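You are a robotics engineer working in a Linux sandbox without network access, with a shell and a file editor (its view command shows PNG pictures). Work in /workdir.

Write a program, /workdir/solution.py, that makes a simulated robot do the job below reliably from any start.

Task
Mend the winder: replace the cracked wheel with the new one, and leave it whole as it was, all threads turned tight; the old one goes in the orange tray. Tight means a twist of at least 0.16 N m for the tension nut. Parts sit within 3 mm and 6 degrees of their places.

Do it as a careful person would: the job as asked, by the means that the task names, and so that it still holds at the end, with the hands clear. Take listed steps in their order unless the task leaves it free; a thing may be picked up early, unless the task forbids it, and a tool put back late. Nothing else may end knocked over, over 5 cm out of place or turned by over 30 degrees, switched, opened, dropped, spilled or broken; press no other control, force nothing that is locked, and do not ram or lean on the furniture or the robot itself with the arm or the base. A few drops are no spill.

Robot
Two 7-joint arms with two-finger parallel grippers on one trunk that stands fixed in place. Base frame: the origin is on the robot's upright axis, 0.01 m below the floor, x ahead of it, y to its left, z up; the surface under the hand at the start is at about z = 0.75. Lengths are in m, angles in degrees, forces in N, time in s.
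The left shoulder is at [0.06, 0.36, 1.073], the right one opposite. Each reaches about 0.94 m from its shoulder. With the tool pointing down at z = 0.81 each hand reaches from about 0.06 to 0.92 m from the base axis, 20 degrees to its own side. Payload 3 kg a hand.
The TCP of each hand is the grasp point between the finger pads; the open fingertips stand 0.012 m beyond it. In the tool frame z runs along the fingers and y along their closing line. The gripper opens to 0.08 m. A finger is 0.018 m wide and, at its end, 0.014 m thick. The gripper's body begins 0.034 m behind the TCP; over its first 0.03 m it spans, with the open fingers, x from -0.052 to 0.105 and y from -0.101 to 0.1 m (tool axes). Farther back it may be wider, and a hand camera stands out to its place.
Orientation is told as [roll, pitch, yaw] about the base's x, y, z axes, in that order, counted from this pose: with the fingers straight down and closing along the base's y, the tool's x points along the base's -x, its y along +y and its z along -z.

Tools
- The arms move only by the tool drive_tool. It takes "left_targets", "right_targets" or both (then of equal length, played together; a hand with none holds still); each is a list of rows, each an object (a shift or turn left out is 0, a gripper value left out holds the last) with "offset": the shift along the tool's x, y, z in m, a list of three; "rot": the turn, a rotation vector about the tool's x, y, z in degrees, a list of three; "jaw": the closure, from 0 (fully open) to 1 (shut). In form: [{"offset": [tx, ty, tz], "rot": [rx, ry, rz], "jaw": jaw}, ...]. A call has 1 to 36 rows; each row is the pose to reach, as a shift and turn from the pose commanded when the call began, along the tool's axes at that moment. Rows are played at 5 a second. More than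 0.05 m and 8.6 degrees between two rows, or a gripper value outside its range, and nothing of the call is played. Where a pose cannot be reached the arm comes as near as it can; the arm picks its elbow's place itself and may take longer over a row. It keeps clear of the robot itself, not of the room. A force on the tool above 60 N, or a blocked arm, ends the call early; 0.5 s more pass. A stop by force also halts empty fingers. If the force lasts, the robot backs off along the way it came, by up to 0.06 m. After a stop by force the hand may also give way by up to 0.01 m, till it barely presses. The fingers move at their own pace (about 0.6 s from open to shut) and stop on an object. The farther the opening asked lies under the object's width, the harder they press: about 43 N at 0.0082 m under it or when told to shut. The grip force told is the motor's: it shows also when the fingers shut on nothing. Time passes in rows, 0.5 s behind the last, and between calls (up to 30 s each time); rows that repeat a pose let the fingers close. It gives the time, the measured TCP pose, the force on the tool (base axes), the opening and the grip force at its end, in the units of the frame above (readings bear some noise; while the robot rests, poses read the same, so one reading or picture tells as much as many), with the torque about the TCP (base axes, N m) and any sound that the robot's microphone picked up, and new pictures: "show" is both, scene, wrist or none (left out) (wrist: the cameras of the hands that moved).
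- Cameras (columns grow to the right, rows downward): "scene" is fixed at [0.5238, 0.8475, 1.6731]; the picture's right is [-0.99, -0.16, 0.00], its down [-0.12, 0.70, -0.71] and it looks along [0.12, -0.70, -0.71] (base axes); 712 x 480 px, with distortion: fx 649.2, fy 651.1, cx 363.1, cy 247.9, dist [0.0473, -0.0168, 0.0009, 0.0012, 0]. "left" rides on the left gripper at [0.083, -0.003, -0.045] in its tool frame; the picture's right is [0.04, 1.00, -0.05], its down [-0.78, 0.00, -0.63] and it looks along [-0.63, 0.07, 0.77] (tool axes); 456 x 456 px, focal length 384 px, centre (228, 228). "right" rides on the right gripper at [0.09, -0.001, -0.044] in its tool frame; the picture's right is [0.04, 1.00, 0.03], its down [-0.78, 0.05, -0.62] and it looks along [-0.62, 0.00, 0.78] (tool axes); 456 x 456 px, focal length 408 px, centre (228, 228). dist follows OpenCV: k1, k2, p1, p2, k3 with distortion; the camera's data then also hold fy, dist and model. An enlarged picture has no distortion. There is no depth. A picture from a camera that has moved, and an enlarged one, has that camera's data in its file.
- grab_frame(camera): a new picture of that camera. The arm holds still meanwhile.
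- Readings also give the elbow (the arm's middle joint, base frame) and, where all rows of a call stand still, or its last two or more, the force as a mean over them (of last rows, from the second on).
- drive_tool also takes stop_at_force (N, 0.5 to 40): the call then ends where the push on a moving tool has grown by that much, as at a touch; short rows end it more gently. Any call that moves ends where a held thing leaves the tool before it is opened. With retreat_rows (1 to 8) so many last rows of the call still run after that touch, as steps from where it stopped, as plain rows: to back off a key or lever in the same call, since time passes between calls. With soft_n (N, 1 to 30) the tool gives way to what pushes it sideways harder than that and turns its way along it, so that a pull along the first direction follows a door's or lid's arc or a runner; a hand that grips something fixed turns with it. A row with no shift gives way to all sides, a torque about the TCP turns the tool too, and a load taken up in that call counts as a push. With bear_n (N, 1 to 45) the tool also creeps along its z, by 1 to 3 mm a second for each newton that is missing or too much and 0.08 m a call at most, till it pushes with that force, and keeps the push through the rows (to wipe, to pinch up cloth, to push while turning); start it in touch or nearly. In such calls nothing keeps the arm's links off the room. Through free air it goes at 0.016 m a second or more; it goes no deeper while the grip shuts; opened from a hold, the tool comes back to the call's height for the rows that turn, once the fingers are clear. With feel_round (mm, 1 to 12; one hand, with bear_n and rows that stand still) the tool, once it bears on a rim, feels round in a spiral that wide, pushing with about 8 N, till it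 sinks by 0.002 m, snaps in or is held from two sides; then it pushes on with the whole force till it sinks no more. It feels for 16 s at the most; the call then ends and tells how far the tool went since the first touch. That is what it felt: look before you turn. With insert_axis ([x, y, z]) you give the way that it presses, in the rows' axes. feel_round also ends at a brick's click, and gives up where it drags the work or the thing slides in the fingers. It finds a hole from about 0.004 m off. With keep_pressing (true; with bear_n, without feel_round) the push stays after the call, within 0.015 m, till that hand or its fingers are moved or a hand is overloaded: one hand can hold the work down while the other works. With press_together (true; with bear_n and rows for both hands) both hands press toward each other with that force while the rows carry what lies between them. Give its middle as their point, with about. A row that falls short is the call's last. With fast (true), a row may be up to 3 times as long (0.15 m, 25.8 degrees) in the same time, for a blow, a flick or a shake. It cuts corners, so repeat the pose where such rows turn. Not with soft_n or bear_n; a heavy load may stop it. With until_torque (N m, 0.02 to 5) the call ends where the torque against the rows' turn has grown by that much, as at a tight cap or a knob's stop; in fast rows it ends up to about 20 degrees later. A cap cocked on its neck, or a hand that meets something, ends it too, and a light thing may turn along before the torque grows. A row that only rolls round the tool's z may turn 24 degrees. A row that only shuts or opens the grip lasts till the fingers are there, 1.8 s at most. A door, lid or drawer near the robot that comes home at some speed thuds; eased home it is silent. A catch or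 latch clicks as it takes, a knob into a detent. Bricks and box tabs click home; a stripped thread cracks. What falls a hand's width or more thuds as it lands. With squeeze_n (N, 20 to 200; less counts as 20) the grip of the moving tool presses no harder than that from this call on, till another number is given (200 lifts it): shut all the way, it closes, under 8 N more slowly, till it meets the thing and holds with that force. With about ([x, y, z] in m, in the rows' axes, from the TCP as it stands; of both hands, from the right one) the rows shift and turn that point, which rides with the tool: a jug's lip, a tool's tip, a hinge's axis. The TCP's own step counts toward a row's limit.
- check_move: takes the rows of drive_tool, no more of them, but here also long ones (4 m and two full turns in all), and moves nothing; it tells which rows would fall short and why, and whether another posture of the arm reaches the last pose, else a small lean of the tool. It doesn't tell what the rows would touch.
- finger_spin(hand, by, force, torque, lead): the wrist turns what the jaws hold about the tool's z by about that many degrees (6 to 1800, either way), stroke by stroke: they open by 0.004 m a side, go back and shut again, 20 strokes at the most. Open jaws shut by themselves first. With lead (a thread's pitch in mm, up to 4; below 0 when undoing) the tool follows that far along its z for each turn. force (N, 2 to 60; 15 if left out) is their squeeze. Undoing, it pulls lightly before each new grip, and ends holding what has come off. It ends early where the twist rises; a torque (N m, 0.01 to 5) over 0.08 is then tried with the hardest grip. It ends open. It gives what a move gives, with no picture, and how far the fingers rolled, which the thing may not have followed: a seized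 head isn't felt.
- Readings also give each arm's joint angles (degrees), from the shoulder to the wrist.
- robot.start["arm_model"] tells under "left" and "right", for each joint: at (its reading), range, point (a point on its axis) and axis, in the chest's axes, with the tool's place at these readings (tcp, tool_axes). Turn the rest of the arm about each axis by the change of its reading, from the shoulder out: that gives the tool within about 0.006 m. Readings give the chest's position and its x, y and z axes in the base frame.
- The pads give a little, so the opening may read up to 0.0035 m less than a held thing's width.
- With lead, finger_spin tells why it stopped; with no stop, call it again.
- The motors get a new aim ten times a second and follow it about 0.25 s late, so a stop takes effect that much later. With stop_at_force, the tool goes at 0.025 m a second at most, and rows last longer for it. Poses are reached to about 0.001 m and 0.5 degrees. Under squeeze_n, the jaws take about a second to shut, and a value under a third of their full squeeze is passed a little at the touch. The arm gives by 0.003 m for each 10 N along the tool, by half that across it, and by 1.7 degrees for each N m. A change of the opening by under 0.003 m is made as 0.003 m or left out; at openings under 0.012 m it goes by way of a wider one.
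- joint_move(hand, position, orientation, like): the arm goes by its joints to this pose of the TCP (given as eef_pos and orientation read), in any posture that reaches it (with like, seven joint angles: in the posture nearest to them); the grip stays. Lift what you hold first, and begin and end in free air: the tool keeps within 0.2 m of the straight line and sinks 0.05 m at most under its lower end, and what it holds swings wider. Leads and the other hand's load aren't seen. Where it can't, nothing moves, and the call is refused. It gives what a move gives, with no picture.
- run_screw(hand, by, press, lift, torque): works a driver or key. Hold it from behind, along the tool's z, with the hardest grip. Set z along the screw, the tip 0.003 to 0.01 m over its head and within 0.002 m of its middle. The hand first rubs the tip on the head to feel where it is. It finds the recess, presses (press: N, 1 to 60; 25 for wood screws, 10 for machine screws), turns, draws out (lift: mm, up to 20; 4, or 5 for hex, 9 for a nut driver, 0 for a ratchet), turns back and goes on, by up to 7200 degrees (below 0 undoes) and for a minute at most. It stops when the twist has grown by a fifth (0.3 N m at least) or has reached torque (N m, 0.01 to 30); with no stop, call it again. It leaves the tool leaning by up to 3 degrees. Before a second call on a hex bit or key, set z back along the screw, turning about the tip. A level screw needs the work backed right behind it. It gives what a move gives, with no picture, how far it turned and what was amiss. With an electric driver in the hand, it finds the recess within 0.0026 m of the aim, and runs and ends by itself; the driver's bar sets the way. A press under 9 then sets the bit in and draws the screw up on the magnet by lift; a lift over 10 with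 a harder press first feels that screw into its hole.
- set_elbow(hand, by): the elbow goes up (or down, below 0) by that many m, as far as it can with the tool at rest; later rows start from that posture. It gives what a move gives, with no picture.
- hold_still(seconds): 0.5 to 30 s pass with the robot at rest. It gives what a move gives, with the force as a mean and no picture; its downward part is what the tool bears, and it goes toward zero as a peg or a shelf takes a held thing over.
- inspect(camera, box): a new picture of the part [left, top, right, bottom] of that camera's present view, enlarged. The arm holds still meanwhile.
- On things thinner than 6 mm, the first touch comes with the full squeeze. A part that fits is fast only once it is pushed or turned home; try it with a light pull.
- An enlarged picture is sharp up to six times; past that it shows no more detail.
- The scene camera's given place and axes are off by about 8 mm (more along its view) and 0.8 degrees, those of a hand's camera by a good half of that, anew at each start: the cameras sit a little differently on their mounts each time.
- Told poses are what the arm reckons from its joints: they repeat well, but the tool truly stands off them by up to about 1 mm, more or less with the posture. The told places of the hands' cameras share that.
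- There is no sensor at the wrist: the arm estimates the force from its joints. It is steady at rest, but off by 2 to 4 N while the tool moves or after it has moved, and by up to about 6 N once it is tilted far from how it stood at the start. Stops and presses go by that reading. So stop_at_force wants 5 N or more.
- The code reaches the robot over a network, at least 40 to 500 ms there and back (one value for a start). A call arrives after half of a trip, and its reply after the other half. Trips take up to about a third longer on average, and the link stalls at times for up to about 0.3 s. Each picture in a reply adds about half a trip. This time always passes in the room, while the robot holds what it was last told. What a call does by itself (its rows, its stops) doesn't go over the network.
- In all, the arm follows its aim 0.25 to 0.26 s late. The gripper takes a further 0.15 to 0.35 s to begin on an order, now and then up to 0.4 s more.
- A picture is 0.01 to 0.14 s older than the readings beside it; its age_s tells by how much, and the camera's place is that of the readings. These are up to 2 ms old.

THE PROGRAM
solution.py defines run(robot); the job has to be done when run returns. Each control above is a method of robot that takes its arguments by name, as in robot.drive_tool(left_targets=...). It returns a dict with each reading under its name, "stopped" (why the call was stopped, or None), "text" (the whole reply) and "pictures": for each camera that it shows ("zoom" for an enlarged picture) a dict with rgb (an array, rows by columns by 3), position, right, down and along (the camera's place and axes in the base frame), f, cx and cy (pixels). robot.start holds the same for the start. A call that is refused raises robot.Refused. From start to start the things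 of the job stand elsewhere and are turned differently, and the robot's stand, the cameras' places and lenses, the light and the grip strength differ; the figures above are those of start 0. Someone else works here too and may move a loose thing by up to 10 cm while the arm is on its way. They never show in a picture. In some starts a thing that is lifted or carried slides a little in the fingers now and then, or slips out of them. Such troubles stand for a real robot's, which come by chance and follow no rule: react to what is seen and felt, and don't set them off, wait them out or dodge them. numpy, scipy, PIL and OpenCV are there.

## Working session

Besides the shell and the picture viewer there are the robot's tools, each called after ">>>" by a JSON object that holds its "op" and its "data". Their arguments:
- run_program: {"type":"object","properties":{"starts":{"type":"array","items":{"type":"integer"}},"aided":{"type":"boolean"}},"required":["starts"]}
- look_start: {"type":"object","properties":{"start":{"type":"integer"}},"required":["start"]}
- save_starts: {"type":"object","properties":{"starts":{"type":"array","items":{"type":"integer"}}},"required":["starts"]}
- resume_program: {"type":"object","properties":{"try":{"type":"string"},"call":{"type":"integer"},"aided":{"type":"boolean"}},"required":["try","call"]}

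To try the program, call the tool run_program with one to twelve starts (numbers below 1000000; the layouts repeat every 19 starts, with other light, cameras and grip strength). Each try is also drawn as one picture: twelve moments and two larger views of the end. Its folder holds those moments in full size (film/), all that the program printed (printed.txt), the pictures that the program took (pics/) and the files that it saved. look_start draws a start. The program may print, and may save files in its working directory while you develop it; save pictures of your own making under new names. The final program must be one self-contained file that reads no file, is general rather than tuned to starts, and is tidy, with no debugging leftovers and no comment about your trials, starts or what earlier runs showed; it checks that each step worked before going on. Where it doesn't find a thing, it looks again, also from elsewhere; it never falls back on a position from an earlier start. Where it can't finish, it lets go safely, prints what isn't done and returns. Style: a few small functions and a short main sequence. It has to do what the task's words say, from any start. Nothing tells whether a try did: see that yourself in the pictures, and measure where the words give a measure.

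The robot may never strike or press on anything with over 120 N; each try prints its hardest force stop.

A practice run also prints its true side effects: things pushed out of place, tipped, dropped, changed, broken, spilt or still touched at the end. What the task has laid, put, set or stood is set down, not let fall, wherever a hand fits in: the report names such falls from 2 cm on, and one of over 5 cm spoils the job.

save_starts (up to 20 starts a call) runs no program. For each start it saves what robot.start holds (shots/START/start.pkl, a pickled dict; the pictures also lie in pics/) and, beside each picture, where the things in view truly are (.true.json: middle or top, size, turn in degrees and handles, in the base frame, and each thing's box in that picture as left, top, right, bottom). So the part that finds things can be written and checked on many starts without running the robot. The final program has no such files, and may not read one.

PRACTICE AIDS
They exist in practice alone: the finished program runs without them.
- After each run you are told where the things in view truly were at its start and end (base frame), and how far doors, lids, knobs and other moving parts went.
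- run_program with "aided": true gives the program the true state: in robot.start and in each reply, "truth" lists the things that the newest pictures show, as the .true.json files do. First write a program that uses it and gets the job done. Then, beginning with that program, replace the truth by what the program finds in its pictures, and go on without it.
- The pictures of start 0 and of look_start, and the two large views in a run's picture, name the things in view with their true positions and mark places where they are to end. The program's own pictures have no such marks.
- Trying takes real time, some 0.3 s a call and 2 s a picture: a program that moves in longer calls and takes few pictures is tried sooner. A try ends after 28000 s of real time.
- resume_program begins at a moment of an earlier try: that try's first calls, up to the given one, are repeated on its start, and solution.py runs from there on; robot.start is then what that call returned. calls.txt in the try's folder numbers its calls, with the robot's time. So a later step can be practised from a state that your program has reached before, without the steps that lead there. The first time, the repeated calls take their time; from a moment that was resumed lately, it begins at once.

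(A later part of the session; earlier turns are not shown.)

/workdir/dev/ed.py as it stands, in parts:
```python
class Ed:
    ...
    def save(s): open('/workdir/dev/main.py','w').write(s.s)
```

>>> {"op": "run_program", "data": {"starts": [192,193,194,195,196,197,198,199,200,202], "aided": false}}

```text
start 192: the program ran to its end; ended at 786 s after 383 calls; force stops 0; side effects: none; picture: runs/053_start192/film.png
truly, at the start (base frame, m): bobbin winder middle [0.763, 0.165, 0.801], turned -86.0 degrees; new wheel middle [0.812, -0.033, 0.754], turned -18.0 degrees; pressure disc middle [0.763, 0.165, 0.819], turned -86.0 degrees; tension spring middle [0.763, 0.165, 0.833], turned -86.0 degrees; tension nut middle [0.763, 0.165, 0.851], turned -86.0 degrees; cracked wheel middle [0.763, 0.165, 0.808], turned -86.0 degrees; orange tray top [0.687, 0.377, 0.751], turned -96.0 degrees; binding nut middle [0.613, 0.566, 0.771], turned -88.0 degrees; orange tray middle [0.687, 0.377, 0.76], turned -96.0 degrees; binding strip middle [0.724, 0.57, 0.768], turned -88.0 degrees; cream cotton swatch middle [0.61, 0.652, 0.765], turned -88.0 degrees; card rest middle [0.672, 0.611, 0.756], turned -88.0 degrees; cone holder middle [0.868, -0.266, 0.764], turned -39.0 degrees; purple lining swatch middle [0.754, 0.657, 0.765], turned -88.0 degrees
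truly, at the end (base frame, m): bobbin winder middle [0.763, 0.165, 0.801], turned -86.0 degrees; new wheel middle [0.763, 0.165, 0.808], turned -48.0 degrees; pressure disc middle [0.763, 0.165, 0.819], turned -85.0 degrees; tension spring middle [0.763, 0.165, 0.833], turned -87.0 degrees; tension nut middle [0.763, 0.165, 0.851], turned 57.0 degrees; cracked wheel middle [0.689, 0.377, 0.758], turned -83.0 degrees; orange tray top [0.688, 0.377, 0.751], turned -96.0 degrees; binding nut middle [0.613, 0.566, 0.771], turned -88.0 degrees

start 193: the program ran to its end; ended at 971 s after 458 calls; force stops 0; side effects: none; picture: runs/053_start193/film.png
truly, at the start (base frame, m): bobbin winder middle [0.667, -0.032, 0.8], turned -96.0 degrees; new wheel middle [0.602, -0.227, 0.754], turned 111.0 degrees; pressure disc middle [0.667, -0.032, 0.818], turned -96.0 degrees; tension spring middle [0.667, -0.032, 0.832], turned -96.0 degrees; tension nut middle [0.667, -0.032, 0.85], turned -96.0 degrees; cracked wheel middle [0.667, -0.032, 0.807], turned -96.0 degrees; orange tray top [0.654, 0.175, 0.751], turned -96.0 degrees; orange tray middle [0.654, 0.175, 0.76], turned -96.0 degrees; binding nut middle [0.623, 0.404, 0.77], turned -113.0 degrees; binding strip middle [0.729, 0.36, 0.766], turned -113.0 degrees; cone holder middle [0.707, -0.502, 0.765], turned -58.0 degrees; card rest middle [0.697, 0.42, 0.755], turned -113.0 degrees; cream cotton swatch middle [0.657, 0.483, 0.764], turned -113.0 degrees; purple lining swatch middle [0.794, 0.426, 0.764], turned -113.0 degrees; cone pad middle [0.701, -0.581, 0.751], turned -91.0 degrees
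truly, at the end (base frame, m): bobbin winder middle [0.667, -0.031, 0.8], turned -95.0 degrees; cracked wheel middle [0.659, 0.172, 0.758], turned -105.0 degrees; orange tray top [0.654, 0.175, 0.751], turned -96.0 degrees

start 194: the program ran to its end; ended at 765 s after 343 calls; force stops 0; side effects: none; picture: runs/053_start194/film.png
truly, at the start (base frame, m): bobbin winder middle [0.617, 0.012, 0.786], turned -55.0 degrees; new wheel middle [0.65, -0.218, 0.742], turned -125.0 degrees; pressure disc middle [0.617, 0.012, 0.804], turned -55.0 degrees; tension spring middle [0.617, 0.012, 0.817], turned -55.0 degrees; tension nut middle [0.617, 0.012, 0.834], turned -55.0 degrees; cracked wheel middle [0.617, 0.012, 0.793], turned -55.0 degrees; orange tray top [0.57, 0.212, 0.74], turned -86.0 degrees; binding strip middle [0.582, 0.411, 0.756], turned -76.0 degrees; binding nut middle [0.472, 0.384, 0.76], turned -76.0 degrees; cone holder middle [0.779, -0.429, 0.752], turned -42.0 degrees; orange tray middle [0.57, 0.212, 0.749], turned -86.0 degrees; card rest middle [0.52, 0.445, 0.744], turned -76.0 degrees; purple lining swatch middle [0.592, 0.512, 0.754], turned -76.0 degrees; cone holder middle [0.882, -0.407, 0.752], turned -62.0 degrees; cone pad middle [0.788, -0.554, 0.74], turned -78.0 degrees
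truly, at the end (base frame, m): bobbin winder middle [0.617, 0.012, 0.786], turned -55.0 degrees; new wheel middle [0.618, 0.012, 0.793], turned -107.0 degrees; pressure disc middle [0.618, 0.012, 0.804], turned -54.0 degrees; tension spring middle [0.618, 0.011, 0.817], turned -56.0 degrees; tension nut middle [0.617, 0.012, 0.834], turned -35.0 degrees; cracked wheel middle [0.573, 0.215, 0.746], turned -48.0 degrees; orange tray top [0.57, 0.212, 0.74], turned -86.0 degrees; cream cotton swatch middle [0.45, 0.477, 0.754], turned -76.0 degrees; binding nut middle [0.472, 0.384, 0.76], turned -76.0 degrees; card rest middle [0.52, 0.445, 0.744], turned -76.0 degrees; binding strip middle [0.582, 0.411, 0.756], turned -76.0 degrees; purple lining swatch middle [0.592, 0.512, 0.754], turned -76.0 degrees; swatch book back middle [0.49, 0.632, 0.758], turned -85.0 degrees

start 195: the program ran to its end; ended at 886 s after 353 calls; force stops 0; side effects: none; picture: runs/053_start195/film.png
truly, at the start (base frame, m): bobbin winder middle [0.421, 0.009, 0.784], turned -80.0 degrees; new wheel middle [0.646, -0.093, 0.74], turned 167.0 degrees; pressure disc middle [0.421, 0.009, 0.803], turned -80.0 degrees; tension spring middle [0.421, 0.009, 0.816], turned -80.0 degrees; tension nut middle [0.421, 0.009, 0.833], turned -80.0 degrees; cracked wheel middle [0.421, 0.009, 0.792], turned -80.0 degrees; orange tray top [0.574, 0.131, 0.737], turned -112.0 degrees; orange tray middle [0.574, 0.131, 0.745], turned -112.0 degrees; leaflet middle [0.842, 0.148, 0.863], turned -70.0 degrees; binding nut middle [0.419, 0.398, 0.756], turned -67.0 degrees; cone holder middle [0.662, -0.369, 0.751], turned -110.0 degrees; card rest middle [0.463, 0.464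, 0.741], turned -67.0 degrees; cream cotton swatch middle [0.385, 0.479, 0.751], turned -67.0 degrees; purple lining swatch middle [0.532, 0.541, 0.751], turned -67.0 degrees; cone holder middle [0.785, -0.344, 0.751], turned -19.0 degrees
truly, at the end (base frame, m): bobbin winder middle [0.421, 0.009, 0.784], turned -80.0 degrees; new wheel middle [0.422, 0.009, 0.792], turned -150.0 degrees; pressure disc middle [0.422, 0.01, 0.803], turned -79.0 degrees; tension spring middle [0.421, 0.009, 0.816], turned -86.0 degrees; tension nut middle [0.421, 0.009, 0.833], turned -60.0 degrees; cracked wheel middle [0.579, 0.129, 0.743], turned -94.0 degrees; orange tray top [0.574, 0.131, 0.737], turned -112.0 degrees; cream cotton swatch middle [0.385, 0.479, 0.751], turned -67.0 degrees; binding nut middle [0.419, 0.398, 0.756], turned -67.0 degrees; card rest middle [0.463, 0.464, 0.741], turned -67.0 degrees; binding strip middle [0.533, 0.446, 0.753], turned -67.0 degrees; purple lining swatch middle [0.532, 0.541, 0.751], turned -67.0 degrees; swatch book back middle [0.45, 0.677, 0.752], turned -64.0 degrees

start 196: the program ran to its end; ended at 841 s after 368 calls; force stops 0; side effects: none; picture: runs/053_start196/film.png
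truly, at the start (base frame, m): bobbin winder middle [0.754, 0.055, 0.796], turned -82.0 degrees; new wheel middle [0.608, 0.122, 0.753], turned 69.0 degrees; pressure disc middle [0.754, 0.055, 0.814], turned -82.0 degrees; tension nut middle [0.754, 0.055, 0.844], turned -82.0 degrees; cracked wheel middle [0.754, 0.055, 0.804], turned -82.0 degrees; orange tray top [0.623, 0.251, 0.75], turned -88.0 degrees; orange tray middle [0.623, 0.251, 0.76], turned -88.0 degrees; binding strip middle [0.635, 0.438, 0.766], turned -104.0 degrees; card rest middle [0.595, 0.492, 0.754], turned -104.0 degrees; cone holder middle [0.834, -0.387, 0.763], turned -99.0 degrees; purple lining swatch middle [0.688, 0.513, 0.764], turned -104.0 degrees; cone pad middle [0.838, -0.476, 0.75], turned -79.0 degrees; leaflet middle [0.964, 0.149, 0.872], turned -88.0 degrees; cone holder middle [0.982, -0.355, 0.763], turned -136.0 degrees; cone pad middle [0.927, -0.459, 0.75], turned -79.0 degrees
truly, at the end (base frame, m): bobbin winder middle [0.754, 0.055, 0.796], turned -83.0 degrees; new wheel middle [0.754, 0.055, 0.804], turned 95.0 degrees; pressure disc middle [0.754, 0.055, 0.814], turned -82.0 degrees; tension spring middle [0.755, 0.055, 0.827], turned -84.0 degrees; tension nut middle [0.754, 0.055, 0.844], turned 117.0 degrees; cracked wheel middle [0.627, 0.249, 0.757], turned -96.0 degrees; orange tray top [0.623, 0.251, 0.75], turned -88.0 degrees; binding nut middle [0.526, 0.465, 0.77], turned -104.0 degrees; cream cotton swatch middle [0.547, 0.548, 0.764], turned -104.0 degrees; card rest middle [0.595, 0.492, 0.754], turned -104.0 degrees; binding strip middle [0.635, 0.438, 0.766], turned -104.0 degrees

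start 197: the program ran to its end; ended at 1209 s after 609 calls; force stops 0; side effects: none; picture: runs/053_start197/film.png
truly, at the start (base frame, m): bobbin winder middle [0.646, 0.209, 0.792], turned -30.0 degrees; new wheel middle [0.716, 0.065, 0.748], turned -106.0 degrees; pressure disc middle [0.646, 0.209, 0.809], turned -30.0 degrees; tension spring middle [0.646, 0.209, 0.822], turned -30.0 degrees; tension nut middle [0.646, 0.209, 0.839], turned -30.0 degrees; cracked wheel middle [0.646, 0.209, 0.799], turned -30.0 degrees; orange tray top [0.565, 0.382, 0.745], turned -63.0 degrees; binding strip middle [0.55, 0.543, 0.761], turned -99.0 degrees; binding nut middle [0.437, 0.56, 0.764], turned -99.0 degrees; orange tray middle [0.565, 0.382, 0.754], turned -63.0 degrees; card rest middle [0.506, 0.596, 0.749], turned -99.0 degrees; purple lining swatch middle [0.598, 0.629, 0.758], turned -99.0 degrees; cream cotton swatch middle [0.452, 0.651, 0.758], turned -99.0 degrees
truly, at the end (base frame, m): bobbin winder middle [0.644, 0.208, 0.792], turned -33.0 degrees; new wheel middle [0.645, 0.207, 0.799], turned -27.0 degrees; pressure disc middle [0.645, 0.207, 0.809], turned -31.0 degrees; tension spring middle [0.644, 0.208, 0.822], turned -43.0 degrees; tension nut middle [0.644, 0.208, 0.839], turned -7.0 degrees; cracked wheel middle [0.569, 0.381, 0.752], turned -67.0 degrees; orange tray top [0.566, 0.382, 0.745], turned -63.0 degrees; binding nut middle [0.437, 0.56, 0.764], turned -99.0 degrees; binding strip middle [0.55, 0.543, 0.761], turned -99.0 degrees; cream cotton swatch middle [0.452, 0.651, 0.758], turned -99.0 degrees; card rest middle [0.506, 0.596, 0.749], turned -99.0 degrees; orange tray middle [0.566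, 0.382, 0.754], turned -63.0 degrees; purple lining swatch middle [0.598, 0.629, 0.758], turned -99.0 degrees

start 198: the program ran to its end; ended at 721 s after 383 calls; force stops 0; side effects: none; picture: runs/053_start198/film.png
truly, at the start (base frame, m): bobbin winder middle [0.658, -0.181, 0.791], turned -79.0 degrees; new wheel middle [0.829, -0.185, 0.745], turned -161.0 degrees; pressure disc middle [0.658, -0.181, 0.81], turned -79.0 degrees; tension spring middle [0.658, -0.181, 0.823], turned -79.0 degrees; tension nut middle [0.658, -0.181, 0.841], turned -79.0 degrees; cracked wheel middle [0.658, -0.181, 0.799], turned -79.0 degrees; orange tray top [0.682, 0.057, 0.742], turned -100.0 degrees; binding nut middle [0.71, 0.235, 0.763], turned -124.0 degrees; orange tray middle [0.682, 0.057, 0.75], turned -100.0 degrees; binding strip middle [0.808, 0.168, 0.76], turned -124.0 degrees; card rest middle [0.79, 0.238, 0.747], turned -124.0 degrees; cream cotton swatch middle [0.764, 0.313, 0.757], turned -124.0 degrees; purple lining swatch middle [0.891, 0.226, 0.757], turned -124.0 degrees
truly, at the end (base frame, m): bobbin winder middle [0.658, -0.179, 0.791], turned -79.0 degrees; new wheel middle [0.657, -0.18, 0.799], turned 79.0 degrees; pressure disc middle [0.658, -0.18, 0.81], turned -79.0 degrees; tension spring middle [0.657, -0.18, 0.823], turned -78.0 degrees; tension nut middle [0.658, -0.179, 0.841], turned -92.0 degrees; cracked wheel middle [0.685, 0.056, 0.749], turned -81.0 degrees; orange tray top [0.682, 0.057, 0.742], turned -100.0 degrees

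start 199: the program ran to its end; ended at 786 s after 395 calls; force stops 0; side effects: none; picture: runs/053_start199/film.png
truly, at the start (base frame, m): bobbin winder middle [0.603, 0.007, 0.787], turned -91.0 degrees; new wheel middle [0.634, -0.146, 0.744], turned -168.0 degrees; pressure disc middle [0.603, 0.007, 0.805], turned -91.0 degrees; tension spring middle [0.603, 0.007, 0.817], turned -91.0 degrees; tension nut middle [0.603, 0.007, 0.834], turned -91.0 degrees; cracked wheel middle [0.603, 0.007, 0.794], turned -91.0 degrees; orange tray top [0.639, 0.209, 0.742], turned -74.0 degrees; orange tray middle [0.639, 0.209, 0.75], turned -74.0 degrees; binding strip middle [0.713, 0.398, 0.759], turned -107.0 degrees; leaflet middle [0.879, 0.054, 0.875], turned -93.0 degrees; card rest middle [0.676, 0.454, 0.746], turned -107.0 degrees
truly, at the end (base frame, m): bobbin winder middle [0.602, 0.008, 0.787], turned -90.0 degrees; new wheel middle [0.602, 0.008, 0.794], turned 92.0 degrees; pressure disc middle [0.603, 0.008, 0.805], turned -90.0 degrees; tension spring middle [0.602, 0.008, 0.817], turned -98.0 degrees; tension nut middle [0.602, 0.008, 0.834], turned -71.0 degrees; cracked wheel middle [0.643, 0.206, 0.748], turned -60.0 degrees; orange tray top [0.64, 0.209, 0.742], turned -74.0 degrees

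start 200: the program ran to its end; ended at 834 s after 396 calls; force stops 0; side effects: none; picture: runs/053_start200/film.png
truly, at the start (base frame, m): bobbin winder middle [0.772, -0.076, 0.793], turned -110.0 degrees; new wheel middle [0.774, -0.246, 0.746], turned 125.0 degrees; pressure disc middle [0.772, -0.076, 0.812], turned -110.0 degrees; tension spring middle [0.772, -0.076, 0.826], turned -110.0 degrees; tension nut middle [0.772, -0.076, 0.844], turned -110.0 degrees; cracked wheel middle [0.772, -0.076, 0.801], turned -110.0 degrees; orange tray top [0.744, 0.141, 0.743], turned -71.0 degrees; binding nut middle [0.674, 0.33, 0.762], turned -120.0 degrees; binding strip middle [0.779, 0.27, 0.759], turned -120.0 degrees; orange tray middle [0.744, 0.141, 0.751], turned -71.0 degrees; card rest middle [0.753, 0.337, 0.747], turned -120.0 degrees; cream cotton swatch middle [0.719, 0.409, 0.756], turned -120.0 degrees; purple lining swatch middle [0.856, 0.331, 0.756], turned -120.0 degrees; swatch book back middle [0.761, 0.515, 0.761], turned -112.0 degrees
truly, at the end (base frame, m): bobbin winder middle [0.772, -0.075, 0.793], turned -109.0 degrees; new wheel middle [0.772, -0.075, 0.801], turned 18.0 degrees; pressure disc middle [0.772, -0.075, 0.812], turned -104.0 degrees; tension spring middle [0.771, -0.075, 0.826], turned -99.0 degrees; tension nut middle [0.772, -0.075, 0.844], turned 169.0 degrees; cracked wheel middle [0.748, 0.139, 0.75], turned -35.0 degrees; orange tray top [0.744, 0.141, 0.743], turned -71.0 degrees

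start 202: the program ran to its end; ended at 833 s after 449 calls; force stops 0; side effects: none; picture: runs/053_start202/film.png
truly, at the start (base frame, m): bobbin winder middle [0.677, -0.276, 0.795], turned -74.0 degrees; new wheel middle [0.621, -0.498, 0.751], turned -136.0 degrees; pressure disc middle [0.677, -0.276, 0.813], turned -74.0 degrees; tension spring middle [0.677, -0.276, 0.826], turned -74.0 degrees; tension nut middle [0.677, -0.276, 0.843], turned -74.0 degrees; cracked wheel middle [0.677, -0.276, 0.802], turned -74.0 degrees; orange tray top [0.666, -0.041, 0.748], turned -87.0 degrees; orange tray middle [0.666, -0.041, 0.756], turned -87.0 degrees; binding nut middle [0.697, 0.127, 0.767], turned -100.0 degrees
truly, at the end (base frame, m): bobbin winder middle [0.678, -0.274, 0.795], turned -74.0 degrees; new wheel middle [0.678, -0.274, 0.802], turned -111.0 degrees; pressure disc middle [0.678, -0.274, 0.813], turned -74.0 degrees; tension spring middle [0.677, -0.274, 0.826], turned -74.0 degrees; tension nut middle [0.678, -0.274, 0.843], turned -105.0 degrees; cracked wheel middle [0.668, -0.037, 0.754], turned -86.0 degrees; orange tray top [0.666, -0.041, 0.748], turned -87.0 degrees
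```

```bash
cd /workdir && cmp solution.py dev/main_051.py && echo same; for d in runs/053_start*; do echo "== $d"; cat $d/printed.txt; done; for d in runs/051_start*; do echo "== $d"; cat $d/printed.txt; done; ls runs/053_start193 runs/053_start193/film; ls runs/053_start193/pics | tail -12
```

```text
same
== runs/053_start192
== runs/053_start193
== runs/053_start194
== runs/053_start195
== runs/053_start196
== runs/053_start197
== runs/053_start198
== runs/053_start199
== runs/053_start200
== runs/053_start202
== runs/051_start180
== runs/051_start181
== runs/051_start182
== runs/051_start183
The pressure disc slipped and is fetched again.
== runs/051_start184
== runs/051_start185
The pressure disc slipped and is fetched again.
== runs/051_start186
The tension spring slipped and is fetched again.
The tension spring slipped and is fetched again.
== runs/051_start187
The tension spring slipped and is fetched again.
== runs/051_start188
== runs/051_start189
== runs/051_start190
The tension spring slipped and is fetched again.
== runs/051_start191
runs/053_start193:
calls.txt
film
film.png
pics
printed.txt
solution.py

runs/053_start193/film:
00_0s.png
01_36s.png
02_80s.png
03_107s.png
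04_156s.png
05_220s.png
06_311s.png
07_437s.png
08_604s.png
09_714s.png
10_837s.png
11_971s.png
321_right.json
321_right.png
323_right.json
323_right.png
329_right.json
329_right.png
499_right.json
499_right.png
507_right.json
507_right.png
509_right.json
509_right.png
```

View /workdir/runs/053_start193/film.png

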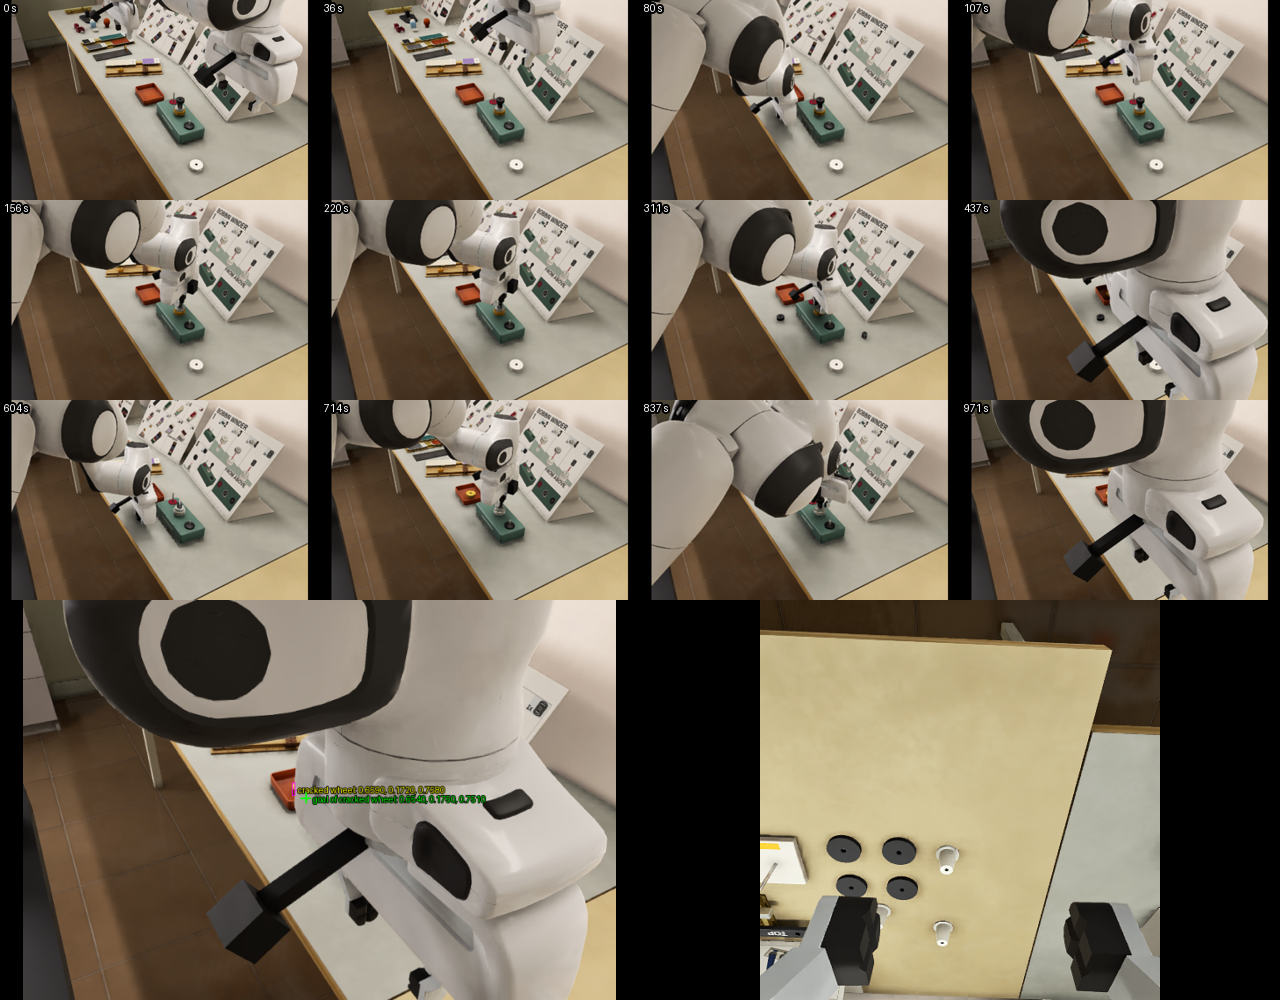

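```bash
cd /workdir && python -c "
from PIL import Image
a=[Image.open(f'runs/053_start193/pics/{n}_right.png').resize((760,760),Image.LANCZOS) for n in (507,509)]
o=Image.new('RGB',(1520,760)); o.paste(a[0],(0,0)); o.paste(a[1],(760,0)); o.save('dev/end_193.png')"
```

```text
(no output)
```

View /workdir/dev/end_193.png

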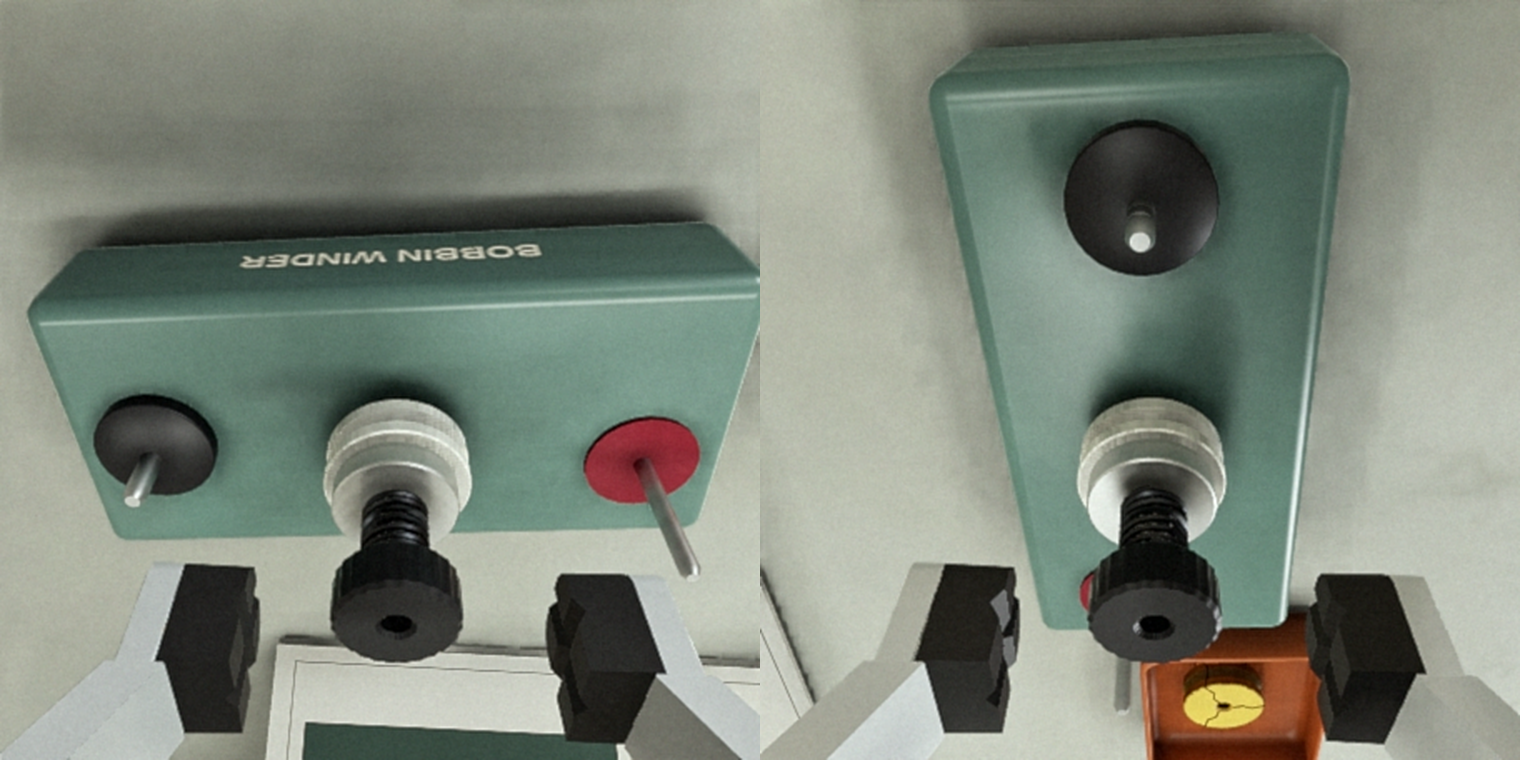

